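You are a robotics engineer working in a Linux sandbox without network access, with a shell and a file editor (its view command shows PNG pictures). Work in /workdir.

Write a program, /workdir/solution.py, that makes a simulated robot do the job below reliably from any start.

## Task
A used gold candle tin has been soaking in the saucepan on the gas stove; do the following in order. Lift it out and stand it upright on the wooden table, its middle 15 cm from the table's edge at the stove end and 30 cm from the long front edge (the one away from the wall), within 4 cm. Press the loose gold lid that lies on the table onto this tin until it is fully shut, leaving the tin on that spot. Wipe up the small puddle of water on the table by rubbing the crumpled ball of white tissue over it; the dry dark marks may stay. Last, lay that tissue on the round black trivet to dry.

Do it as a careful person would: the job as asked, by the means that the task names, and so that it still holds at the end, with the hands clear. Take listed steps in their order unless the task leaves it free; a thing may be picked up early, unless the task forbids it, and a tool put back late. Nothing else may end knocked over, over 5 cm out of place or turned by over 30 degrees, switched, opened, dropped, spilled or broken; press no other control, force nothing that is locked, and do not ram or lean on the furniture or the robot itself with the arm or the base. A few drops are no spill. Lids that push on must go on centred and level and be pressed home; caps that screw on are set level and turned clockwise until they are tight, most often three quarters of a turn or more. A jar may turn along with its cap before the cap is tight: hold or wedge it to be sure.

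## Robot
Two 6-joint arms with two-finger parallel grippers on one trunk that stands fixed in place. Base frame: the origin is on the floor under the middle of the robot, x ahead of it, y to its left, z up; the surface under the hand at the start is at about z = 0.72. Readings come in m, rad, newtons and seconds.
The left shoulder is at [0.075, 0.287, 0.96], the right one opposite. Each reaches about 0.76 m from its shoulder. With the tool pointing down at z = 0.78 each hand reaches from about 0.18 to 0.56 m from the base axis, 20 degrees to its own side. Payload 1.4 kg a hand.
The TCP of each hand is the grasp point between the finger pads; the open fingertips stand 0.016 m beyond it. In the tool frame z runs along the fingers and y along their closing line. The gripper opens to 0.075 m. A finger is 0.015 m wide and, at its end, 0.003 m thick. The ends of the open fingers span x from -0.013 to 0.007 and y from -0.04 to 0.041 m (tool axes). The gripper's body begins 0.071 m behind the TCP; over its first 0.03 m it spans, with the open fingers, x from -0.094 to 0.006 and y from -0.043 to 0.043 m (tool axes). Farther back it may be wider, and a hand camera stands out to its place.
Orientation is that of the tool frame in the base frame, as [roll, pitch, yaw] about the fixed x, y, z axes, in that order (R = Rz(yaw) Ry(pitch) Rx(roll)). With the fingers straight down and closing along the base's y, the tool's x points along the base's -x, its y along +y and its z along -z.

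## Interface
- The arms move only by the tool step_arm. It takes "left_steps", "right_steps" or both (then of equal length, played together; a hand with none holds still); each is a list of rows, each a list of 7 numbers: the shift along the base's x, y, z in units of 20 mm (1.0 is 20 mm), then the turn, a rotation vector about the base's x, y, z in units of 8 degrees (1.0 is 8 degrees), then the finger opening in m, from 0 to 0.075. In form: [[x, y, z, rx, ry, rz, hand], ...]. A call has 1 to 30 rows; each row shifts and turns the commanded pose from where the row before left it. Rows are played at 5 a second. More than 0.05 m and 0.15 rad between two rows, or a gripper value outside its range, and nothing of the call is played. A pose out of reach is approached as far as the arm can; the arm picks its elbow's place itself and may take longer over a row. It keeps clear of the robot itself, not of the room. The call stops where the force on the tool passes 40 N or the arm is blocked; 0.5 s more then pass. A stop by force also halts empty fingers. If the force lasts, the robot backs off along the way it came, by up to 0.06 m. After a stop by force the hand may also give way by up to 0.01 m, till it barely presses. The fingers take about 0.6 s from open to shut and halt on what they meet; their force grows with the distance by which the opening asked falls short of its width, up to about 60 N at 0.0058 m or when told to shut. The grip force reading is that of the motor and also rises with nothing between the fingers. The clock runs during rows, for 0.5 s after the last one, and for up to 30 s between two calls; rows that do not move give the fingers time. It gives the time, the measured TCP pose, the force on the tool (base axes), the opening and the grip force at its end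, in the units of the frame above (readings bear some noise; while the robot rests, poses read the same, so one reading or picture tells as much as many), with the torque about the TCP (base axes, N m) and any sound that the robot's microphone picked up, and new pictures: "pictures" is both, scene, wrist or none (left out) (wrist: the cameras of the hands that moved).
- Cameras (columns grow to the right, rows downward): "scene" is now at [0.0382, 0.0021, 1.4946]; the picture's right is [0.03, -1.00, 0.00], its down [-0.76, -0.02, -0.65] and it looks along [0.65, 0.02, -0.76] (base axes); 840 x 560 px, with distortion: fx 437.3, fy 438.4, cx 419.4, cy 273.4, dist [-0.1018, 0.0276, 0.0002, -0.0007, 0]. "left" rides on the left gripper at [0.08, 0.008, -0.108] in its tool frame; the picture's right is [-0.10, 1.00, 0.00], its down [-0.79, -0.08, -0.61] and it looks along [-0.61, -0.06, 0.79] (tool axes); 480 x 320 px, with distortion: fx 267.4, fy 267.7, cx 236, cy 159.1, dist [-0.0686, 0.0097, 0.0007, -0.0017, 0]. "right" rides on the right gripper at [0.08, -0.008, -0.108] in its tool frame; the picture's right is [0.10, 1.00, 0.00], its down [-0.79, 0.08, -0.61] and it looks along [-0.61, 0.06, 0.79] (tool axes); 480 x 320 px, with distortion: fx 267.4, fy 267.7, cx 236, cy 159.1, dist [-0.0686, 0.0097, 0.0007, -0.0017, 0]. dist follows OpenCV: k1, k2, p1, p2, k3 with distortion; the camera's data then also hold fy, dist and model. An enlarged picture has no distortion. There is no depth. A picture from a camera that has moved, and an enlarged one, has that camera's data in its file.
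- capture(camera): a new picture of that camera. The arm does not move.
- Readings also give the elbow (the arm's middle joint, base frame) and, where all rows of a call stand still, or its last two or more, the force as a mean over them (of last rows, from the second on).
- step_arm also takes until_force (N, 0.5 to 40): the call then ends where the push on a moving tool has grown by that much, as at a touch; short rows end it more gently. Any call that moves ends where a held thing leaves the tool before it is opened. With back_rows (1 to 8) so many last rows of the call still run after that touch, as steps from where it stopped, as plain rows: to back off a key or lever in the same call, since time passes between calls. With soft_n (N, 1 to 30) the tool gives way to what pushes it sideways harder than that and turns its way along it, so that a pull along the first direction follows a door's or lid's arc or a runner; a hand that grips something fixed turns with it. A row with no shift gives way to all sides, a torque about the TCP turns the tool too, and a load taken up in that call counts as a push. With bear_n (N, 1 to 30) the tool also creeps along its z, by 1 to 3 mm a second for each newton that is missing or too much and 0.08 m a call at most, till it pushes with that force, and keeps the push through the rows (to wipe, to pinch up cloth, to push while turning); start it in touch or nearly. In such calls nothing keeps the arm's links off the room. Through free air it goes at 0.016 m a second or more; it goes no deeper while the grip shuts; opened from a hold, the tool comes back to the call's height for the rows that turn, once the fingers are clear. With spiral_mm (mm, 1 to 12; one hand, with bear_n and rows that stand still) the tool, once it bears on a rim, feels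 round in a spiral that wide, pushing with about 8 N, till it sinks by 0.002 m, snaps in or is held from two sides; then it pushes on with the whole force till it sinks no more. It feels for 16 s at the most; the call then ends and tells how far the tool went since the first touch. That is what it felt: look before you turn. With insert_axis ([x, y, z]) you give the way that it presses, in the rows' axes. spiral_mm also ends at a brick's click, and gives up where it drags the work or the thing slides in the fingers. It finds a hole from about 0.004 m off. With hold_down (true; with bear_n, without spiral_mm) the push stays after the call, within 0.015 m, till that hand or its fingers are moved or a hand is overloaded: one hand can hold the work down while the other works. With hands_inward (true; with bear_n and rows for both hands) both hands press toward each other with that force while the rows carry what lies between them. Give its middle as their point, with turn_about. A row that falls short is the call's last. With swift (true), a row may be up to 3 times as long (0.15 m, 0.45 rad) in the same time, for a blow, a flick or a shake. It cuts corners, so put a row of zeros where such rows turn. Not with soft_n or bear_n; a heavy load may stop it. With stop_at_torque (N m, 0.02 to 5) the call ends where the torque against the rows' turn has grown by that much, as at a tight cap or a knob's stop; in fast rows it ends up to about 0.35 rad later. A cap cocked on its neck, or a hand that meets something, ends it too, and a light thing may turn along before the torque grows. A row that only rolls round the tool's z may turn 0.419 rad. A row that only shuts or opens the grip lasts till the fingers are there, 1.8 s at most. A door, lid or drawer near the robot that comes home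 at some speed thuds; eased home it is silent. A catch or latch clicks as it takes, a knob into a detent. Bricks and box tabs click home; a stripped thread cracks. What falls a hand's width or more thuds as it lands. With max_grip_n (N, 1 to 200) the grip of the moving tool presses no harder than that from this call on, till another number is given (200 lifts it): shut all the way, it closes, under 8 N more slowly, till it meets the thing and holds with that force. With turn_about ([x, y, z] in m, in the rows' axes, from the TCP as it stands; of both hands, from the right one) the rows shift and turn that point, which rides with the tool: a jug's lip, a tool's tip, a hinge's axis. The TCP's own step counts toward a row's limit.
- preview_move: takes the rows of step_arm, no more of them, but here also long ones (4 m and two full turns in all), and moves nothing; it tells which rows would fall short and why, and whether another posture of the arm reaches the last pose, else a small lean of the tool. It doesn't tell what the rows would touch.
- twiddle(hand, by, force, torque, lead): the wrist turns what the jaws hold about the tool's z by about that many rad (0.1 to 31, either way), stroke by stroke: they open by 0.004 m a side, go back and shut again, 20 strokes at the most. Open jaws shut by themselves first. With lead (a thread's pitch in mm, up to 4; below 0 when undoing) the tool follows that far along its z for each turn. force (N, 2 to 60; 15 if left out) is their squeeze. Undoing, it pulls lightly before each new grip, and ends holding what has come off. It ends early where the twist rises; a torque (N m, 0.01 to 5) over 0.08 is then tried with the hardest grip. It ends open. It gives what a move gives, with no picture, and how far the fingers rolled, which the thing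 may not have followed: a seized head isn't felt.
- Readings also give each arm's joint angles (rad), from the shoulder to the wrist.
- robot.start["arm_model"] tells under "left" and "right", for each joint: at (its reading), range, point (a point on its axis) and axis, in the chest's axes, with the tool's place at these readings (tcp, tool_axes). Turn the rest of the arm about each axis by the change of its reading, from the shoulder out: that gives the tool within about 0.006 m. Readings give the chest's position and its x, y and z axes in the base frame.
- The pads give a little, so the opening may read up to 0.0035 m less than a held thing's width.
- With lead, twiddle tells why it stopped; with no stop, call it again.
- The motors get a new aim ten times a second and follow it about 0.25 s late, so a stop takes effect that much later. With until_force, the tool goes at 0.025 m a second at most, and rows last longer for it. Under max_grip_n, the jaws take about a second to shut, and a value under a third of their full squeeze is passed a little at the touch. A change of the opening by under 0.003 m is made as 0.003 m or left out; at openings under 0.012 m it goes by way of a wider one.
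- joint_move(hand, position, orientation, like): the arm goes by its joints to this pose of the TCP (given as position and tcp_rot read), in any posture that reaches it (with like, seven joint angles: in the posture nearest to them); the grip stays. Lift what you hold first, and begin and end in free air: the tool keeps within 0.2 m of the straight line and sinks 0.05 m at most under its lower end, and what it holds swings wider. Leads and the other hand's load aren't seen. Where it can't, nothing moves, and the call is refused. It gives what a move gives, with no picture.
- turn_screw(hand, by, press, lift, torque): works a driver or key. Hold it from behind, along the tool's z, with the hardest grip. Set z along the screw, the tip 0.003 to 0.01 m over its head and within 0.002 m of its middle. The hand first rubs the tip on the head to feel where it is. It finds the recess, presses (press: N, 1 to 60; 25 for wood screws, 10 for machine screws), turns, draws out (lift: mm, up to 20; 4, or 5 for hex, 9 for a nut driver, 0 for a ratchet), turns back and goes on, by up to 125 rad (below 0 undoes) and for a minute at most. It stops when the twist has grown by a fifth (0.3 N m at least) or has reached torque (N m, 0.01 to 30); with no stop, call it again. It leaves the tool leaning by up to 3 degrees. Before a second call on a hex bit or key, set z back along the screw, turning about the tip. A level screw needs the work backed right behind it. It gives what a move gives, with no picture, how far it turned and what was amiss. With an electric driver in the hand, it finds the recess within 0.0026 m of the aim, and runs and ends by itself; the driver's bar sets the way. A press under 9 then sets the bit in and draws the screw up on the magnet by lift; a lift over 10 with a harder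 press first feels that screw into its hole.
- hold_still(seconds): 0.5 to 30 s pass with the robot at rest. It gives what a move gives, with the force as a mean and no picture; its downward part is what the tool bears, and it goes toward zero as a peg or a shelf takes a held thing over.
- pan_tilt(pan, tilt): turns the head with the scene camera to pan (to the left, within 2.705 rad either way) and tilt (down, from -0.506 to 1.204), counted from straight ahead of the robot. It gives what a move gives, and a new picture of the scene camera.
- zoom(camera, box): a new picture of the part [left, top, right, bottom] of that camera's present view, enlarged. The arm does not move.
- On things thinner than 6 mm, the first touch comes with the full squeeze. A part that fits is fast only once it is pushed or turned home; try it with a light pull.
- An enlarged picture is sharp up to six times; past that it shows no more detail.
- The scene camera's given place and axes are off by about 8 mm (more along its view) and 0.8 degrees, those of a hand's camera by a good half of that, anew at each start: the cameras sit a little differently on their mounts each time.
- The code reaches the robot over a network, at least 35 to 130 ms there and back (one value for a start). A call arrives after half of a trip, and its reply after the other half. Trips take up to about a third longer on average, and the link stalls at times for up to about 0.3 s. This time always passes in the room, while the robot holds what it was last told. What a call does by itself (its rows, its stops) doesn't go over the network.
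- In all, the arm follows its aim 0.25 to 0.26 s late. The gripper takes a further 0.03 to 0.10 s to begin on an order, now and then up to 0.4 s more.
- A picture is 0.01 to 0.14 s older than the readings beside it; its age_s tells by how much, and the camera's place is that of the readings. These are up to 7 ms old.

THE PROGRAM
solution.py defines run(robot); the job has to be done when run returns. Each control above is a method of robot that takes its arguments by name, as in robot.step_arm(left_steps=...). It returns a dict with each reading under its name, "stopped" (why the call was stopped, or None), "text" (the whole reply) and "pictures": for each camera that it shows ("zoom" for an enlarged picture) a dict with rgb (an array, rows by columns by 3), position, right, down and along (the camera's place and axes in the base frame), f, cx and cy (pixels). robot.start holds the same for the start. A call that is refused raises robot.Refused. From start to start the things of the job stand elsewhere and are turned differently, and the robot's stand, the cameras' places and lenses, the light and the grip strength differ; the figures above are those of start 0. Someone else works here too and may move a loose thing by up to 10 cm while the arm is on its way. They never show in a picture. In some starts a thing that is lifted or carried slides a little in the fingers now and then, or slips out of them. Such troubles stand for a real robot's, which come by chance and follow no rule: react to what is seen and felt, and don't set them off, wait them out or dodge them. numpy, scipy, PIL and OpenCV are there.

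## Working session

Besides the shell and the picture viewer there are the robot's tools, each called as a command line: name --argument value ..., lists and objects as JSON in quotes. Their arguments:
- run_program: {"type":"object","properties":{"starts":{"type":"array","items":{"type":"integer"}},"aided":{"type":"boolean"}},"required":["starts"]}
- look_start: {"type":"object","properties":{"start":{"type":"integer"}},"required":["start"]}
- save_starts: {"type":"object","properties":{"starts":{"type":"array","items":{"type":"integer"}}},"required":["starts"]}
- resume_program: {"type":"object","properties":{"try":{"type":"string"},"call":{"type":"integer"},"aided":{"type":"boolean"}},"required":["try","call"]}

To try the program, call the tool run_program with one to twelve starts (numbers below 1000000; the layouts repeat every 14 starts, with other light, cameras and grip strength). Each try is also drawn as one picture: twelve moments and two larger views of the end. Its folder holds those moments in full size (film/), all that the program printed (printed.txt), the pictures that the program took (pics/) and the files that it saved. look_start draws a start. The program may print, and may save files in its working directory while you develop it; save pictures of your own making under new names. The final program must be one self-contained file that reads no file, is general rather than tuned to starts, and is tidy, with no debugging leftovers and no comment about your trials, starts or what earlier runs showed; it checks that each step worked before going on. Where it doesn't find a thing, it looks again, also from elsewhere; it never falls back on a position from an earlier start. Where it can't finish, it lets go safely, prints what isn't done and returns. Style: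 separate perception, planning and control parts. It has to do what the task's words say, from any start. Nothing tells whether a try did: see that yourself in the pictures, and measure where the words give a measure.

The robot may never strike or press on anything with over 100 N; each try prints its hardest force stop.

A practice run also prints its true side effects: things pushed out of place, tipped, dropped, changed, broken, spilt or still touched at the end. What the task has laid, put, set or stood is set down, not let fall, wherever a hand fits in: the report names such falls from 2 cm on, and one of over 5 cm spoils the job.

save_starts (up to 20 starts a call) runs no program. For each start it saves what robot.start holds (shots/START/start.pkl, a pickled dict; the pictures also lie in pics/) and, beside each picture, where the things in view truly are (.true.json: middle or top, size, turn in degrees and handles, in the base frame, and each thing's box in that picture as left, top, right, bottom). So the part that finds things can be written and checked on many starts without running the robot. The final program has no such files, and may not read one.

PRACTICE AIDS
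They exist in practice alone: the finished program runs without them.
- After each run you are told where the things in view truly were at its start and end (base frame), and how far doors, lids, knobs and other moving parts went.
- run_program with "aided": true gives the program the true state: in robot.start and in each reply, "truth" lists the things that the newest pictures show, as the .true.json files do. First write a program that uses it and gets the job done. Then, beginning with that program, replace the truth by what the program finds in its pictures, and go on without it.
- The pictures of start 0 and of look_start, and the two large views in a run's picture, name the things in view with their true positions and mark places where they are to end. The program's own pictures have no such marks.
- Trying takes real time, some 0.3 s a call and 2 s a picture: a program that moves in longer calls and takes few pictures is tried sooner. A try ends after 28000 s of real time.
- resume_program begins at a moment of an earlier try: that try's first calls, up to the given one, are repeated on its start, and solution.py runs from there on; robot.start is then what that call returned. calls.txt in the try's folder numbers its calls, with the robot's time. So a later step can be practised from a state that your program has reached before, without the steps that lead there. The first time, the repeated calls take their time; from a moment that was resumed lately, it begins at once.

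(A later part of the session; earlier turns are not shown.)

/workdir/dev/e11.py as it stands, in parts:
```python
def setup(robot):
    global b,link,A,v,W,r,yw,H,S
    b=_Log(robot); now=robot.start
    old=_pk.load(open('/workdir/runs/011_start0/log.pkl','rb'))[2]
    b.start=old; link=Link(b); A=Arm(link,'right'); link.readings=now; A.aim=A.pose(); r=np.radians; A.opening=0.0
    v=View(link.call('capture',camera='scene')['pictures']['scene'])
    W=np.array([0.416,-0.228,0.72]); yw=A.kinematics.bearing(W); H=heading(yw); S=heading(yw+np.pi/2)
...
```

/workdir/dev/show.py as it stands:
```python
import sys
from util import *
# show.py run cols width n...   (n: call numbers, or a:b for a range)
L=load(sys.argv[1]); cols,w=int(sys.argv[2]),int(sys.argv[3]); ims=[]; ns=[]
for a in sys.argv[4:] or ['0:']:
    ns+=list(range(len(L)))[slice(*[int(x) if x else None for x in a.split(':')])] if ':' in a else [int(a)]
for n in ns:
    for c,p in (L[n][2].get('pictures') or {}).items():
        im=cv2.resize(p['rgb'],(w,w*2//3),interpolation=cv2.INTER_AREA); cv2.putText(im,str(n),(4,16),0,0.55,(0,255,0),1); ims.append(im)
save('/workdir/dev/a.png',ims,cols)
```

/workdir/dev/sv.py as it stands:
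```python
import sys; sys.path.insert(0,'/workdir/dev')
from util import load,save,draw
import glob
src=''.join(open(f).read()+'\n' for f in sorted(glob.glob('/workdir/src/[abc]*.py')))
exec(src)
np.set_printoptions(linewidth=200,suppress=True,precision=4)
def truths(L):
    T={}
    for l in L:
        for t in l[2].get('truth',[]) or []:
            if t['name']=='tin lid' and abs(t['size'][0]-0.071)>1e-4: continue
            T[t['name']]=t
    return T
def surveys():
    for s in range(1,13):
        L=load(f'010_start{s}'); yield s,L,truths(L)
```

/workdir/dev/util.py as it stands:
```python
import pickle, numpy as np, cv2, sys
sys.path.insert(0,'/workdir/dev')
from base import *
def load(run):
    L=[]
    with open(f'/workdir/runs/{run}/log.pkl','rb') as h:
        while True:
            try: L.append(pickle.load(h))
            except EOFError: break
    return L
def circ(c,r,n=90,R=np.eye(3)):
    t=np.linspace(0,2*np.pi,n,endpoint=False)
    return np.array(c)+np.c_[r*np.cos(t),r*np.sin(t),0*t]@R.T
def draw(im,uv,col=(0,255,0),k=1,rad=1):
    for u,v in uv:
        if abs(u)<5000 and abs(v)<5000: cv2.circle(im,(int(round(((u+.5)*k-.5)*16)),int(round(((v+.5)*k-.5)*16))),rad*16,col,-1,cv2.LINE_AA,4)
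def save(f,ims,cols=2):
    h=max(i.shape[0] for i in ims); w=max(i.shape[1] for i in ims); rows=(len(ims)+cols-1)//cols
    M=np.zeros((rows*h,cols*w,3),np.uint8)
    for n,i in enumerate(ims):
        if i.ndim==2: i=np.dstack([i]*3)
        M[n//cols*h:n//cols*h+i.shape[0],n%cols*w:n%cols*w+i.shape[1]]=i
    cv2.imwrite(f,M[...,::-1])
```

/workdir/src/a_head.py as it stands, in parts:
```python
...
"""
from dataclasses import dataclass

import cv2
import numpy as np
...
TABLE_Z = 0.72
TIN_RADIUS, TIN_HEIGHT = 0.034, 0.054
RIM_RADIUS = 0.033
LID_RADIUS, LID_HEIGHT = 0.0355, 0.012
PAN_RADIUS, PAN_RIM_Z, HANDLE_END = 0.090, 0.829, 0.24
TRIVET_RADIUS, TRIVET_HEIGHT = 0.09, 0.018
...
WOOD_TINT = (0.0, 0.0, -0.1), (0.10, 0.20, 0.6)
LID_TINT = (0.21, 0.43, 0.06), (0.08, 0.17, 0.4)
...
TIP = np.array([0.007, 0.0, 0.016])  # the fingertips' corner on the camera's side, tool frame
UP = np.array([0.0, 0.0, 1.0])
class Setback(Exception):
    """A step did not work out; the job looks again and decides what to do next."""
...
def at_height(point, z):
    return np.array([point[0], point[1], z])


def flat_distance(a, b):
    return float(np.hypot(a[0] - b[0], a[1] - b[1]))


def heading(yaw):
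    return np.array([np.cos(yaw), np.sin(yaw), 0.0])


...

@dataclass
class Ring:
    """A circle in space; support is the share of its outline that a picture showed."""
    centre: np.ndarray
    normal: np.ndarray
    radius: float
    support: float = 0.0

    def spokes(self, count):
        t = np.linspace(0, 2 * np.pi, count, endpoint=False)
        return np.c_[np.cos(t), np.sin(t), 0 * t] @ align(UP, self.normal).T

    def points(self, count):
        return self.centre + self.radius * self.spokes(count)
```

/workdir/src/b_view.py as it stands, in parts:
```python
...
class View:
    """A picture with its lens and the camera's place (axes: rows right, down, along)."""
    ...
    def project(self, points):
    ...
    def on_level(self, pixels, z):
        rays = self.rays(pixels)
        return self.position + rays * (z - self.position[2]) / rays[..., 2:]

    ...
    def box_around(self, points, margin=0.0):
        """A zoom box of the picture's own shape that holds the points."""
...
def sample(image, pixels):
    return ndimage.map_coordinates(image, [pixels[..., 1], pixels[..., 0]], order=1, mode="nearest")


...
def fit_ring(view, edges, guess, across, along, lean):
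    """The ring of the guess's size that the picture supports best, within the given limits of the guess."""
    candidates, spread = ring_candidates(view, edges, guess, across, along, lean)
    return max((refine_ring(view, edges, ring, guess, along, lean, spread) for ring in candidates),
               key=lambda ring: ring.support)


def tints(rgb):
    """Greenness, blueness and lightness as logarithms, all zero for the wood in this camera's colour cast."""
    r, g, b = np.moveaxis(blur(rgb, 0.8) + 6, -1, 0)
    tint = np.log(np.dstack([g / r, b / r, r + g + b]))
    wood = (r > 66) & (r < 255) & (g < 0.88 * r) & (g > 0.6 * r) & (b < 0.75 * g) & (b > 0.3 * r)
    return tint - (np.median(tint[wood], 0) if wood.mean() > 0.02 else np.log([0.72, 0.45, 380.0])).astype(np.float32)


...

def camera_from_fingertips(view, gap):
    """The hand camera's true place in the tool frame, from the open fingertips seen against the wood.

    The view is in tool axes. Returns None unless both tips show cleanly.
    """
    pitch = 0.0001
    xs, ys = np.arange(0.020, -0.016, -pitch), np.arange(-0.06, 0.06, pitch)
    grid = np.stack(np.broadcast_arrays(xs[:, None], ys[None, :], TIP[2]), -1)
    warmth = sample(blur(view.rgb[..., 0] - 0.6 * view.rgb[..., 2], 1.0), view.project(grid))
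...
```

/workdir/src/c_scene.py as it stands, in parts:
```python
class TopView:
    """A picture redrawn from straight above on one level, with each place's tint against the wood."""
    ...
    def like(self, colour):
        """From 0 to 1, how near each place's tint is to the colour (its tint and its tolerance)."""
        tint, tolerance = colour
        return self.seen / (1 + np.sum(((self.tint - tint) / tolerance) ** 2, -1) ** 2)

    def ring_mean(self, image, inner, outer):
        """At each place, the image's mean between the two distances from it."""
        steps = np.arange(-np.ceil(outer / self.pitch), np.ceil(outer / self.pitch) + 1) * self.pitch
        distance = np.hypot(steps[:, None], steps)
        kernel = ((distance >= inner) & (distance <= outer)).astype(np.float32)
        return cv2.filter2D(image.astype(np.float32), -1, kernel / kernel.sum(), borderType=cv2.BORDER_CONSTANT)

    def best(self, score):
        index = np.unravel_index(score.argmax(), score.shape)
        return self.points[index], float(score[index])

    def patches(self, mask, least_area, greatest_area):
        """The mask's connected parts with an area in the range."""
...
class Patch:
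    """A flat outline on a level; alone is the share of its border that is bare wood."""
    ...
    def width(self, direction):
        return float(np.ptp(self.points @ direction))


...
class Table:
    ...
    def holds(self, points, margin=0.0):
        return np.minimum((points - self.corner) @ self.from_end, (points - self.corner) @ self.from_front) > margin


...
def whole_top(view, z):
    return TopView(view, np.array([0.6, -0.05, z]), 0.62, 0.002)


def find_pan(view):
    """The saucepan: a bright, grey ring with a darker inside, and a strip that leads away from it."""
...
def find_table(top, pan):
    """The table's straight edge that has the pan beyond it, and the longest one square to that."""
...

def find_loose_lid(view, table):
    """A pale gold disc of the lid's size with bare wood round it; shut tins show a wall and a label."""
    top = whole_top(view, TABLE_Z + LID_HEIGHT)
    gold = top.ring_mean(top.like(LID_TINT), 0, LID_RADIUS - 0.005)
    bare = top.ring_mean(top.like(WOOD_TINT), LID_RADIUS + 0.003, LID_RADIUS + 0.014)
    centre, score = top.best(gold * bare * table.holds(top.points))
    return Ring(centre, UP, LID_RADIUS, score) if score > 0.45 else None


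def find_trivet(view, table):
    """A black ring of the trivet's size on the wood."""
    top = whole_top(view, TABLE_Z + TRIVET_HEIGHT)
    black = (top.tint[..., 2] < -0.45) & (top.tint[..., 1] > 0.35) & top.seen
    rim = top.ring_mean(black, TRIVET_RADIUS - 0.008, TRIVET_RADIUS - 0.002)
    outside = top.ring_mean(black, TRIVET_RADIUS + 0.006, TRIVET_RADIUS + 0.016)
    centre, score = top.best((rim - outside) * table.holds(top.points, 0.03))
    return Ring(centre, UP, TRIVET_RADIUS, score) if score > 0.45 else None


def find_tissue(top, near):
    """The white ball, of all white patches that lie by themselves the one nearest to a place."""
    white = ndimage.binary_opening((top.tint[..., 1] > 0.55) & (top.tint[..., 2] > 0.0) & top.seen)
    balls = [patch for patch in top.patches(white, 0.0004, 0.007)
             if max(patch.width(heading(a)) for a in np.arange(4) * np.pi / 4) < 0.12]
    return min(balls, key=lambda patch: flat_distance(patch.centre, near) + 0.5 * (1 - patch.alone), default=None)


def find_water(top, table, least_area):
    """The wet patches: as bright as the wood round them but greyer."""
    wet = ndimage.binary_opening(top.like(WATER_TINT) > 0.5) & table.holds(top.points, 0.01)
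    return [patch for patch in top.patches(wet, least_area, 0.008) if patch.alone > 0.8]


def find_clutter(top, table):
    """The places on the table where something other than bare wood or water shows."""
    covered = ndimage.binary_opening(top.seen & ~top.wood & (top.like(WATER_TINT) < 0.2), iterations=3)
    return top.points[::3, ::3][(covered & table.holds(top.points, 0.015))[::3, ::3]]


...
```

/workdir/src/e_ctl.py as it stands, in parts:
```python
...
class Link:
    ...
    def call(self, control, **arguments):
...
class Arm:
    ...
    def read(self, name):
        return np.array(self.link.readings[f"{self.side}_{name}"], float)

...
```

View /workdir/dev/b.png

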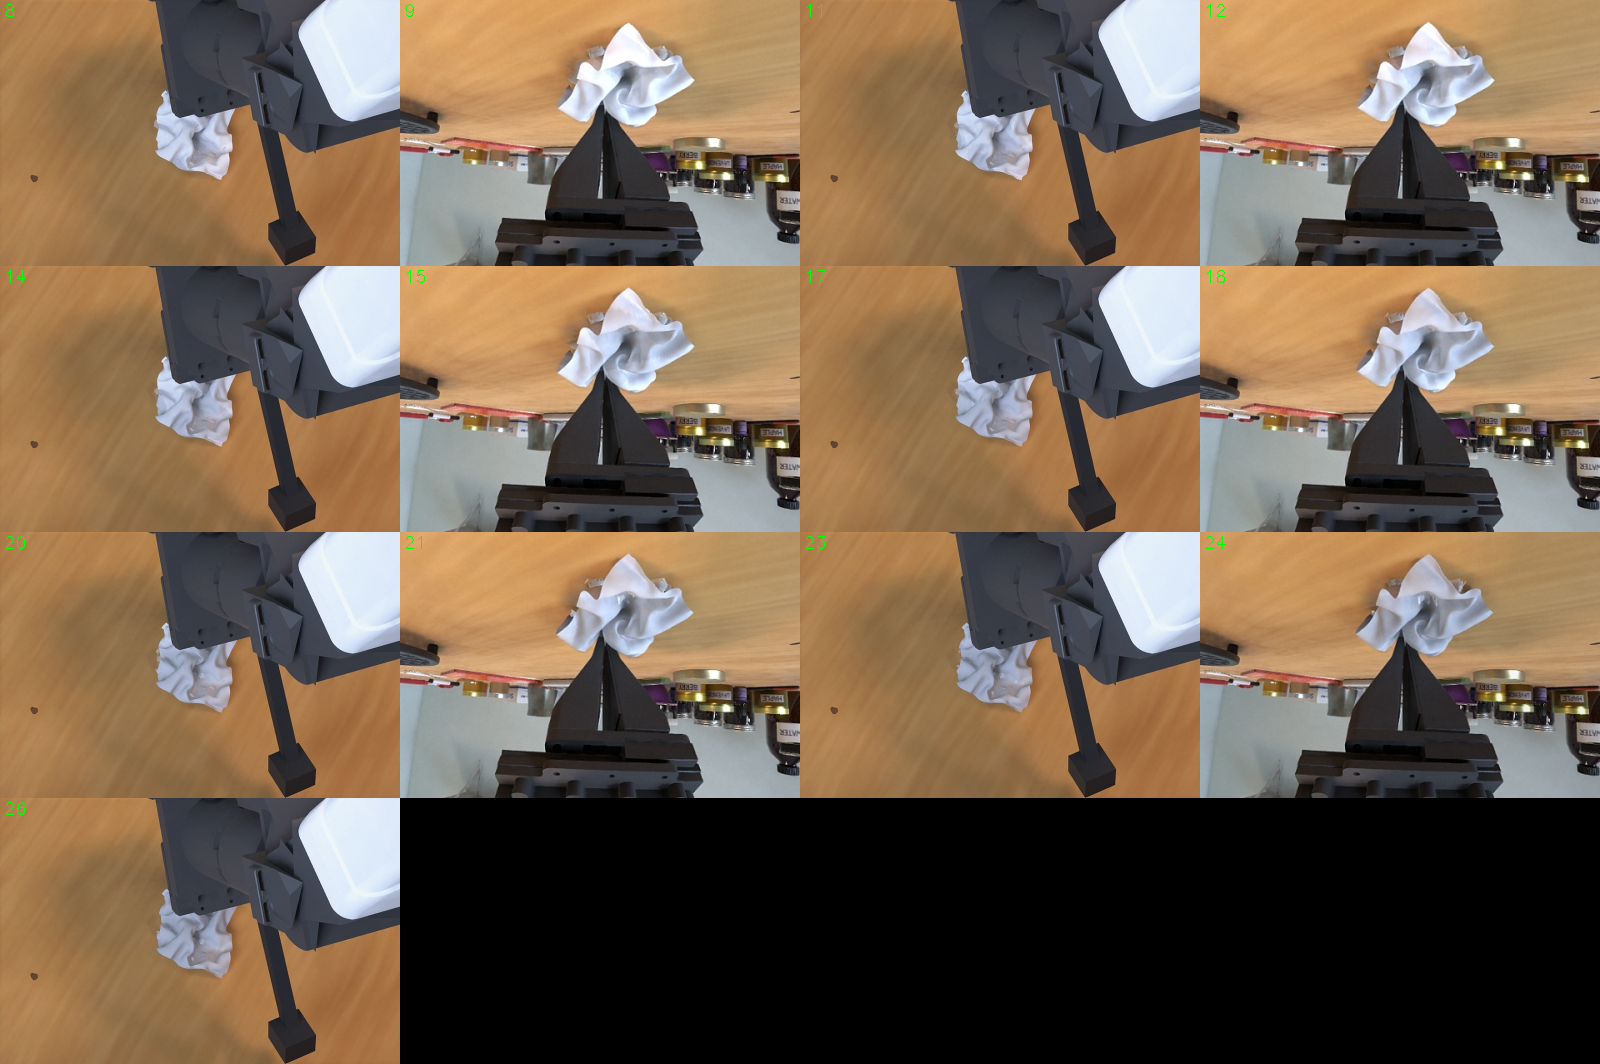

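```bash
cd /workdir/dev && python3 - <<'E'
from sv import *
ims=[]
for r,ns in (('013',(15,35,62,89,117)),('014',(15,35,63,90)),('017',(9,27,31))):
    L=load(r+'_start0')
    for n in ns:
        p=L[n][2]['pictures']['right']['rgb'][0:220,110:400]
        im=cv2.resize(p,(400,303),interpolation=cv2.INTER_CUBIC); cv2.putText(im,f'{r}:{n}',(4,16),0,0.55,(0,255,0),1); ims.append(im)
save('a.png',ims,4)
E
```

```text
(no output)
```

View /workdir/dev/a.png

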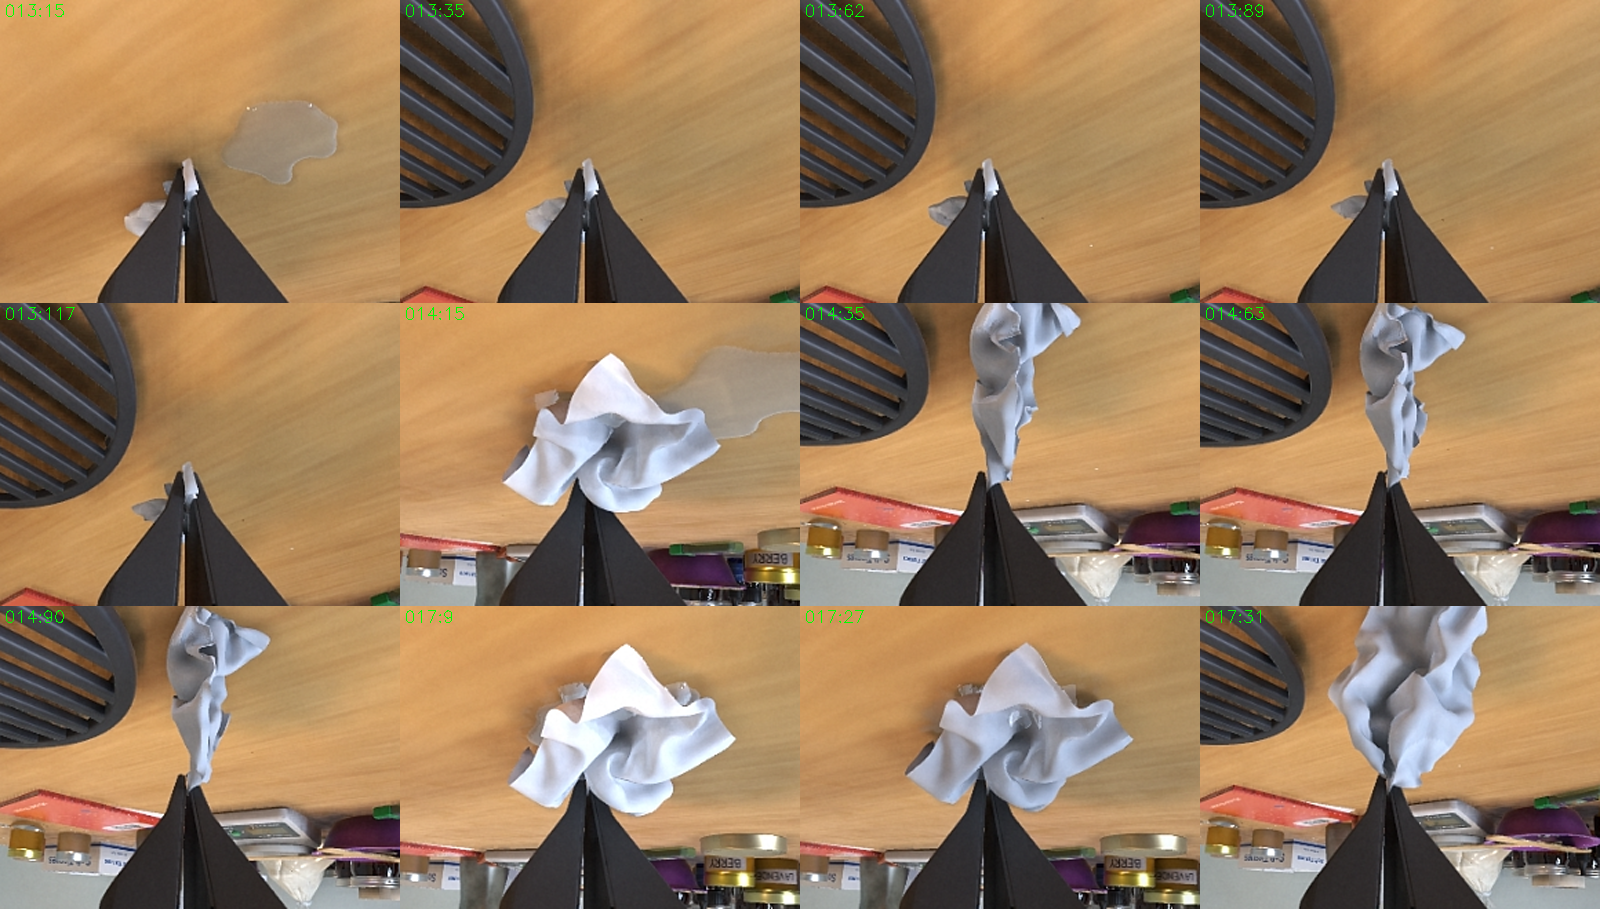

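```bash
cd /workdir; for r in 007 008; do echo == $r; tac runs/${r}_start0/solution.py | sed '/^def run(robot)/q' | tac | tail -22 | cut -c1-200; cut -c1-200 runs/${r}_start0/printed.txt | tail -32; done
```

```text
== 007
def run(robot):
    b=_Log(robot); now=robot.start; print(list(now.keys()))
    old=_pk.load(open('/workdir/runs/005_start0/log.pkl','rb'))[2]
    b.start=old; link=Link(b); A=Arm(link,'right'); link.readings=now; A.aim=A.pose(); A.opening=0.0; r=np.radians
    A.camera_place=np.array([0.0827,-0.0128,-0.1179])
    def st(tag):
        p,R=A.pose(); A.look(Ring(p-UP*0.02,UP,0.05).points(8),0.1); l,t=b.truth['tin lid'],b.truth['used tin']
        print(b.n,tag,'tcp',p,'F',A.read('ft_force'),'gap',A.gap(),'lid-tin',((np.array(l['centre'])-t['centre'])*1e3).round(),l['tilt'],'tin',t['centre'],t['tilt'])
        return np.array(l['centre'])-t['centre']
    p,R=A.pose(); d=st('start')
    for k in range(6):
        p=A.pose()[0]; A.move(p+[OFF[0]-d[0],OFF[1]-d[1],-0.004],R,0.03); d=st('align')
        if d[2]<0.039: break
    p=A.pose()[0]
    for k in range(1,8):
        A.move(p-UP*0.003*k,R,0.03); st('down')
    q=A.joints()
    for f in (5,10,15,20,25,30,0):
        A.play([A.bearing_aim(q,-UP*f)]*3); st(f'press{f}')
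    A.relax(); A.fingers(OPEN); st('open')
    A.go(A.pose()[0]+UP*0.04,R,0.05); st('up')
['stopped', 'text', 'time', 'left_position', 'left_tcp_rot', 'left_ft_force', 'left_moment', 'left_finger_gap', 'left_grip_force', 'left_joint angles', 'left_elbow', 'right_position', 'right_tcp_rot',
1 start tcp [ 0.4428 -0.0922  0.8181] F [ 0.6 -0.4  1.4] gap 0.0692 lid-tin [ 1.  0. 61.] 1 tin [0.443, -0.092, 0.747] 0
3 align tcp [ 0.4393 -0.0928  0.8063] F [-1.8 -0.8  1.7] gap 0.0692 lid-tin [-2. -1. 49.] 1 tin [0.443, -0.092, 0.747] 0
5 align tcp [ 0.4393 -0.0923  0.7976] F [-5.5 -3.2  1.9] gap 0.0692 lid-tin [-2. -1. 40.] 1 tin [0.443, -0.092, 0.747] 0
7 align tcp [ 0.4399 -0.0913  0.7904] F [2.3 2.3 1. ] gap 0.0692 lid-tin [-1.  0. 33.] 1 tin [0.443, -0.092, 0.747] 0
9 down tcp [ 0.4409 -0.0914  0.7894] F [2.  0.7 3. ] gap 0.0692 lid-tin [-1.  0. 32.] 1 tin [0.444, -0.092, 0.747] 0
11 down tcp [ 0.4382 -0.0909  0.7817] F [-1.  -0.3  1.2] gap 0.0692 lid-tin [ 0.  0. 24.] 1 tin [0.44, -0.092, 0.747] 0
13 down tcp [ 0.4421 -0.0897  0.7826] F [2.4 1.6 0.2] gap 0.0692 lid-tin [ 0.  0. 25.] 1 tin [0.443, -0.09, 0.747] 0
15 down tcp [ 0.4414 -0.0901  0.7814] F [-1.5 -0.3  3.1] gap 0.0692 lid-tin [ 0.  1. 25.] 1 tin [0.443, -0.09, 0.747] 0
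17 down tcp [ 0.4415 -0.0895  0.781 ] F [-4.5 -2.1  6.3] gap 0.0692 lid-tin [ 0.  1. 24.] 1 tin [0.443, -0.09, 0.747] 0
19 down tcp [ 0.4425 -0.0902  0.7808] F [-3.4 -2.   7.3] gap 0.0692 lid-tin [ 1.  0. 24.] 0 tin [0.443, -0.089, 0.747] 0
21 down tcp [ 0.4439 -0.0876  0.7802] F [-4.7 -2.5  8.6] gap 0.0692 lid-tin [ 0.  0. 24.] 0 tin [0.446, -0.088, 0.747] 0
23 press5 tcp [ 0.4438 -0.088   0.7798] F [-2.5 -1.5 12.4] gap 0.0692 lid-tin [ 0.  0. 24.] 0 tin [0.446, -0.088, 0.747] 0
24 heard: snap
25 press10 tcp [ 0.4429 -0.0881  0.7781] F [-3.4 -2.  16.9] gap 0.0692 lid-tin [ 0.  0. 23.] 0 tin [0.446, -0.088, 0.747] 0
27 press15 tcp [ 0.4429 -0.0882  0.7769] F [-4.3 -2.4 22.1] gap 0.0692 lid-tin [ 0.  0. 23.] 0 tin [0.446, -0.088, 0.747] 0
29 press20 tcp [ 0.443  -0.0887  0.7744] F [-5.1 -2.7 25.8] gap 0.0692 lid-tin [ 0.  0. 23.] 0 tin [0.446, -0.087, 0.747] 0
31 press25 tcp [ 0.4333 -0.0931  0.737 ] F [ 4.   1.9 12.4] gap 0.0667 lid-tin [ 0.  0. 23.] 0 tin [0.442, -0.089, 0.747] 0
33 press30 tcp [ 0.4318 -0.0944  0.7355] F [ 0.8  0.7 17.4] gap 0.0665 lid-tin [ 0.  0. 23.] 0 tin [0.442, -0.089, 0.747] 0
35 press0 tcp [ 0.4373 -0.0909  0.7633] F [ 2.3  0.8 -1.9] gap 0.0665 lid-tin [ 0.  0. 23.] 1 tin [0.443, -0.089, 0.77] 1
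38 open tcp [ 0.4361 -0.092   0.7582] F [0.8 1.5 0.6] gap 0.075 lid-tin [ 0.  0. 23.] 0 tin [0.438, -0.089, 0.747] 0
40 up tcp [ 0.4355 -0.0916  0.7918] F [ 0.  -0.9 -2.3] gap 0.075 lid-tin [ 0.  0. 23.] 0 tin [0.438, -0.089, 0.747] 0
== 008
def run(robot):
    b=_Log(robot); now=robot.start; print(list(now.keys()))
    old=_pk.load(open('/workdir/runs/005_start0/log.pkl','rb'))[2]
    b.start=old; link=Link(b); A=Arm(link,'right'); link.readings=now; A.aim=A.pose(); A.opening=0.0; r=np.radians
    A.camera_place=np.array([0.0827,-0.0128,-0.1179])
    def st(tag):
        p,R=A.pose(); A.look(Ring(p-UP*0.02,UP,0.05).points(8),0.1); l,t=b.truth['tin lid'],b.truth['used tin']
        print(b.n,tag,'tcp',p,'F',A.read('ft_force'),'gap',A.gap(),'lid-tin',((np.array(l['centre'])-t['centre'])*1e3).round(),l['tilt'],'tin',t['centre'],t['tilt'])
        return np.array(l['centre'])-t['centre']
    p,R=A.pose(); d=st('start')
    for k in range(6):
        p=A.pose()[0]; A.move(p+[OFF[0]-d[0],OFF[1]-d[1],-0.004],R,0.03); d=st('align')
        if d[2]<0.039: break
    p=A.pose()[0]
    for k in range(1,5):
        A.move(p-UP*0.004*k,R,0.03); st('down')
    q=A.joints()
    for f in (3,6,10,15,0):
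        A.play([A.bearing_aim(q,-UP*f)]*3); st(f'press{f}')
    A.relax(); A.fingers(OPEN); st('open')
    A.go(A.pose()[0]+UP*0.04,R,0.05); st('up')
['stopped', 'text', 'time', 'left_position', 'left_tcp_rot', 'left_ft_force', 'left_moment', 'left_finger_gap', 'left_grip_force', 'left_joint angles', 'left_elbow', 'right_position', 'right_tcp_rot',
1 start tcp [ 0.4428 -0.0922  0.8181] F [ 0.6 -0.4  1.4] gap 0.0692 lid-tin [ 1.  0. 61.] 1 tin [0.443, -0.092, 0.747] 0
3 align tcp [ 0.4372 -0.0897  0.8062] F [-0.4 -0.3  1.2] gap 0.0692 lid-tin [-4.  2. 49.] 0 tin [0.443, -0.092, 0.747] 0
5 align tcp [ 0.4384 -0.0876  0.7984] F [-1.4 -1.4  1.7] gap 0.0692 lid-tin [-3.  4. 41.] 0 tin [0.443, -0.092, 0.747] 0
7 align tcp [ 0.4381 -0.0885  0.7907] F [-1.6  0.6  2.1] gap 0.0692 lid-tin [-3.  4. 33.] 0 tin [0.443, -0.092, 0.747] 0
9 down tcp [ 0.4386 -0.0878  0.7901] F [3.4 1.9 7.7] gap 0.0692 lid-tin [-3.  4. 33.] 0 tin [0.443, -0.092, 0.747] 0
11 down tcp [ 0.4391 -0.0873  0.7898] F [0.  0.7 6.4] gap 0.0692 lid-tin [-3.  4. 33.] 1 tin [0.444, -0.092, 0.747] 0
13 down tcp [ 0.444  -0.0861  0.7896] F [-1.8 -0.7  9.4] gap 0.0692 lid-tin [-3.  5. 33.] 0 tin [0.448, -0.09, 0.747] 0
15 down tcp [ 0.4441 -0.085   0.789 ] F [-3.3 -1.  11.7] gap 0.0692 lid-tin [-3.  5. 33.] 1 tin [0.449, -0.09, 0.747] 0
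17 press3 tcp [ 0.4444 -0.0855  0.7891] F [-1.3  0.5 11.2] gap 0.0692 lid-tin [-3.  5. 33.] 1 tin [0.449, -0.09, 0.747] 0
19 press6 tcp [ 0.4445 -0.0855  0.7883] F [-0.8 -0.3 13.9] gap 0.0692 lid-tin [-2.  4. 33.] 1 tin [0.449, -0.089, 0.747] 0
21 press10 tcp [ 0.4444 -0.0856  0.787 ] F [-3.8 -2.3 17.5] gap 0.0692 lid-tin [-2.  4. 33.] 2 tin [0.449, -0.089, 0.747] 0
23 press15 tcp [ 0.4443 -0.0861  0.7859] F [-4.  -0.8 22.8] gap 0.0692 lid-tin [-2.  4. 32.] 3 tin [0.449, -0.089, 0.747] 0
25 press0 tcp [ 0.4472 -0.0863  0.7888] F [-2.6  0.4  3.2] gap 0.0692 lid-tin [-2.  5. 32.] 3 tin [0.45, -0.09, 0.748] 1
28 open tcp [ 0.4496 -0.0853  0.7889] F [-4.  -0.7  2.7] gap 0.075 lid-tin [-2.  5. 30.] 13 tin [0.453, -0.09, 0.749] 3
30 up tcp [ 0.4465 -0.0865  0.8216] F [-0.2  1.2 -2.2] gap 0.075 lid-tin [-2.  6. 30.] 15 tin [0.453, -0.09, 0.747] 0
```

```bash
cd /workdir && python3 - <<'E'
import re
p='src/a_head.py'; s=open(p).read()
s=s.replace("PAN_RADIUS, PAN_RIM_Z, HANDLE_END = 0.090, 0.829, 0.24","PAN_RADIUS, PAN_FLOOR_Z, PAN_RIM_Z, HANDLE_END = 0.090, 0.748, 0.829, 0.24")
s=s.replace("from dataclasses import dataclass\n","from dataclasses import dataclass\nfrom typing import Callable\n")
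s=s.replace('''    def points(self, count):
        return self.centre + self.radius * self.spokes(count)
''','''    def points(self, count):
        return self.centre + self.radius * self.spokes(count)

    def shifted(self, by):
        return Ring(self.centre + by, self.normal, self.radius, self.support)

    def in_tool(self, place, axes):
        return Ring((self.centre - place) @ axes, self.normal @ axes, self.radius, self.support)

    def in_base(self, place, axes):
        return Ring(place + axes @ self.centre, axes @ self.normal, self.radius, self.support)
''')
open(p,'w').write(s)

p='src/b_view.py'; s=open(p).read()
s=s.replace('''def camera_from_fingertips(''','''@dataclass
class Kind:
    """A round thing that is known by the ring on its top.

    It is gripped sink below that ring, with the part of the pads that lies lead beyond the TCP.
    """
    name: str
    edges: Callable
    radius: float
    width: float
    height: float
    sink: float
    lead: float


OPEN_TIN = Kind("tin", rim_edges, RIM_RADIUS, 2 * TIN_RADIUS, TIN_HEIGHT, 0.013, 0.004)
LID = Kind("lid", lid_edges, LID_RADIUS, 2 * LID_RADIUS, LID_HEIGHT, 0.002, 0.011)
LIDDED_TIN = Kind("lidded tin", lid_edges, LID_RADIUS, 2 * LID_RADIUS, TIN_HEIGHT + 0.002, 0.008, 0.004)


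def camera_from_fingertips(''')
open(p,'w').write(s)
E
cd dev; python3 - <<'E'
from sv import *
L=load('005_start0')
for i,l in enumerate(L):
    if (l[2].get('pictures') or {}): print(i,l[0],l[1].get('camera'),list(l[2]['pictures']),end='; ')
E
python3 show.py 005_start0 3 520 33 34 40 46 52 55 57 59 60
```

```text
0 start None ['scene', 'right', 'left']; 3 pan_tilt None ['scene']; 6 zoom left ['zoom']; 10 zoom left ['zoom']; 12 zoom left ['zoom']; 14 zoom left ['zoom']; 16 zoom left ['zoom']; 18 zoom left ['zoom']; 21 zoom left ['zoom']; 24 capture scene ['scene']; 26 capture scene ['scene']; 30 capture scene ['scene']; 33 capture scene ['scene']; 34 zoom scene ['zoom']; 37 zoom right ['zoom']; 40 zoom right ['zoom']; 42 zoom right ['zoom']; 44 zoom right ['zoom']; 46 zoom right ['zoom']; 48 zoom right ['zoom']; 50 zoom right ['zoom']; 52 zoom right ['zoom']; 55 zoom right ['zoom']; 57 zoom right ['zoom']; 59 zoom right ['zoom']; 60 zoom scene ['zoom']; 
```

View /workdir/dev/a.png

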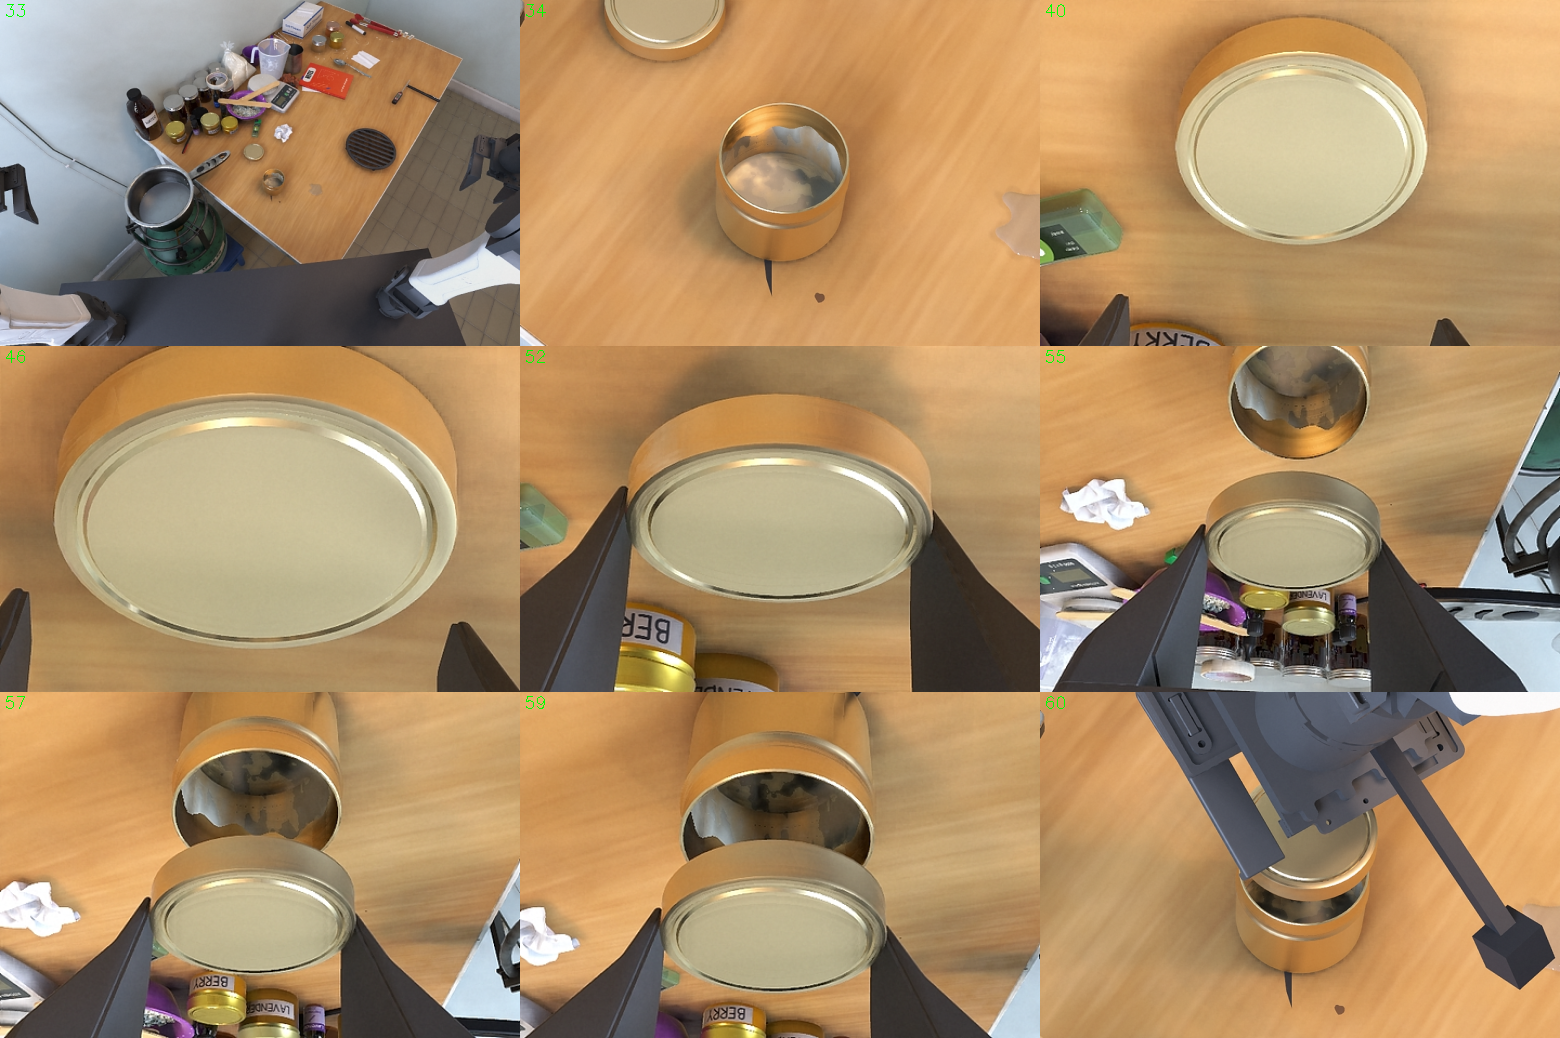

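```bash
cd /workdir && cp -r src src_old && python3 - <<'E'
p='src/c_scene.py'; s=open(p).read()
a=s.index('def find_loose_lid'); b=s.index('def find_trivet')
s=s[:a]+'''def find_gold_discs(view, table, z):
    """Pale gold discs of the lid's size with bare wood round them; the other tins show a wall and a label."""
    top = whole_top(view, z)
    gold = top.ring_mean(top.like(LID_TINT), 0, LID_RADIUS - 0.005)
    bare = top.ring_mean(top.like(WOOD_TINT), LID_RADIUS + 0.003, LID_RADIUS + 0.014)
    centre, score = top.best(gold * bare * table.holds(top.points))
    return [centre] if score > 0.35 else []


def find_hollows(view, table):
    """Places at the height of the tin's rim where its grey inside may show against the wood."""
    top = whole_top(view, TABLE_Z + TIN_HEIGHT)
    grey = ndimage.binary_opening(top.seen & ~top.wood, iterations=2) & table.holds(top.points, -0.03)
    return [patch.centre for patch in top.patches(grey, 0.0005, 0.006) if patch.alone > 0.4]


def gold_share(view, ring):
    """How much of the ring's inside has the colour of the lid's top."""
    top = TopView(view, ring.centre, 0.08, 0.001)
    return float(top.like(LID_TINT)[np.linalg.norm(top.points - ring.centre, axis=-1) < 0.7 * ring.radius].mean())


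'''+s[b:]
a=s.index('def find_tissue'); b=s.index('def find_water')
s=s[:a]+'''def across_bars(view, trivet):
    """The level direction in which the trivet's bars follow one another."""
    top = TopView(view, trivet.centre, 0.55 * TRIVET_RADIUS, 0.001)
    slopes = np.stack(np.gradient(top.tint[..., 2]), -1).reshape(-1, 2)
    return at_height(np.linalg.eigh(slopes.T @ slopes)[1][:, -1], 0.0)


def papery(tint):
    """Where the tint is that of the tissue: white when dry, light grey when wet."""
    return (tint[..., 1] > 0.55) & (tint[..., 2] > -0.3)


def find_tissue(top, near):
    """The white ball, of all white patches that lie by themselves the one nearest to a place."""
    balls = [patch for patch in top.patches(ndimage.binary_opening(papery(top.tint) & top.seen), 0.0003, 0.007)
             if max(patch.width(heading(a)) for a in np.arange(4) * np.pi / 4) < 0.12]
    return min(balls, key=lambda patch: flat_distance(patch.centre, near) + 0.5 * (1 - patch.alone), default=None)


def shows_tissue_held(view, place, axes):
    """Whether paper shows between the hand camera and the fingertips of the tool in this pose."""
    x, y = np.meshgrid(np.linspace(0.010, 0.030, 12), np.linspace(-0.010, 0.010, 12))
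    points = place + np.stack([x, y, np.full_like(x, TIP[2])], -1) @ axes.T
    tint = tints(view.rgb)
    return papery(np.stack([sample(tint[..., c], view.project(points)) for c in range(3)], -1)).mean() > 0.15


'''+s[b:]
a=s.index('def find_clutter')
s=s[:a]+'''def find_film(top, middle, radius):
    """The places within the radius where water still stands; wood that is merely damp keeps its colour."""
    wet = (top.tint[..., 1] > 0.18) & (top.tint[..., 1] < 0.5) & (top.tint[..., 2] > -0.6) & top.seen
    wet = ndimage.binary_opening(wet, iterations=2) & (np.linalg.norm(top.points - middle, axis=-1) < radius)
    return Patch(top.points[wet], wet.sum() * top.pitch ** 2, 1.0)


'''+s[a:]
s+='''

@dataclass
class Scene:
    """One picture of the whole work place and the large things in it."""
    view: View
    top: TopView
    table: Table
    pan: Pan
    trivet: Ring


class Lookout:
    """The scene camera. What one head pose does not show is looked for from the next."""

    HEAD_POSES = (-0.1, 1.0), (0.15, 1.05), (-0.35, 0.9)

    def __init__(self, link):
        self.link = link
        self.scene = None

    def survey(self, pan, tilt):
        view = View(self.link.call("pan_tilt", pan=pan, tilt=tilt)["pictures"]["scene"])
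        top = whole_top(view, TABLE_Z)
        saucepan = find_pan(view) or (self.scene and self.scene.pan)
        table = self.scene.table if self.scene else saucepan and find_table(top, saucepan)
        if table:
            self.scene = Scene(view, top, table, saucepan, find_trivet(view, table))
        return bool(table)

    def find(self, what, finder):
        for pose in self.HEAD_POSES:
            found = self.survey(*pose) and finder()
            if found:
                return found
        raise Setback(f"{what} is nowhere to be seen")

    def enlarge(self, centre, radius):
        box = self.scene.view.box_around(Ring(centre, UP, radius).points(8))
        return View(self.link.call("zoom", camera="scene", box=box)["pictures"]["zoom"])

    def ring_near(self, kind, place, across):
        """The ring of a thing of this kind near the place, taken to lie at the place's height, or None."""
        view = self.enlarge(place, across + 0.05)
        ring = fit_ring(view, kind.edges(view, place), Ring(place, UP, kind.radius), across, 0.025, 0.03)
        ring.centre = view.on_level(view.project(ring.centre), place[2])
        return ring if ring.support > 0.55 and (gold_share(view, ring) > 0.5) == (kind is not OPEN_TIN) else None

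    def tin(self, last_seen):
        """The tin's kind and ring, in the pan or on the table."""
        def finder():
            view, table = self.scene.view, self.scene.table
            guesses = [(OPEN_TIN, at_height(self.scene.pan.rim.centre, PAN_FLOOR_Z + TIN_HEIGHT), 0.055)]
            if last_seen is not None:
                guesses += [(OPEN_TIN, place, 0.04) for place in find_hollows(view, table)]
                guesses.sort(key=lambda guess: flat_distance(guess[1], last_seen))
                del guesses[4:]
            if last_seen is not None and table.holds(last_seen):
                guesses.insert(1, (OPEN_TIN, at_height(last_seen, TABLE_Z + TIN_HEIGHT), 0.04))
            for kind, place, across in guesses:
                ring = self.ring_near(kind, place, across)
                if ring:
                    return kind, ring
            return None
        return self.find("the tin", finder)
'''
open(p,'w').write(s)
E
```

```text
(no output)
```

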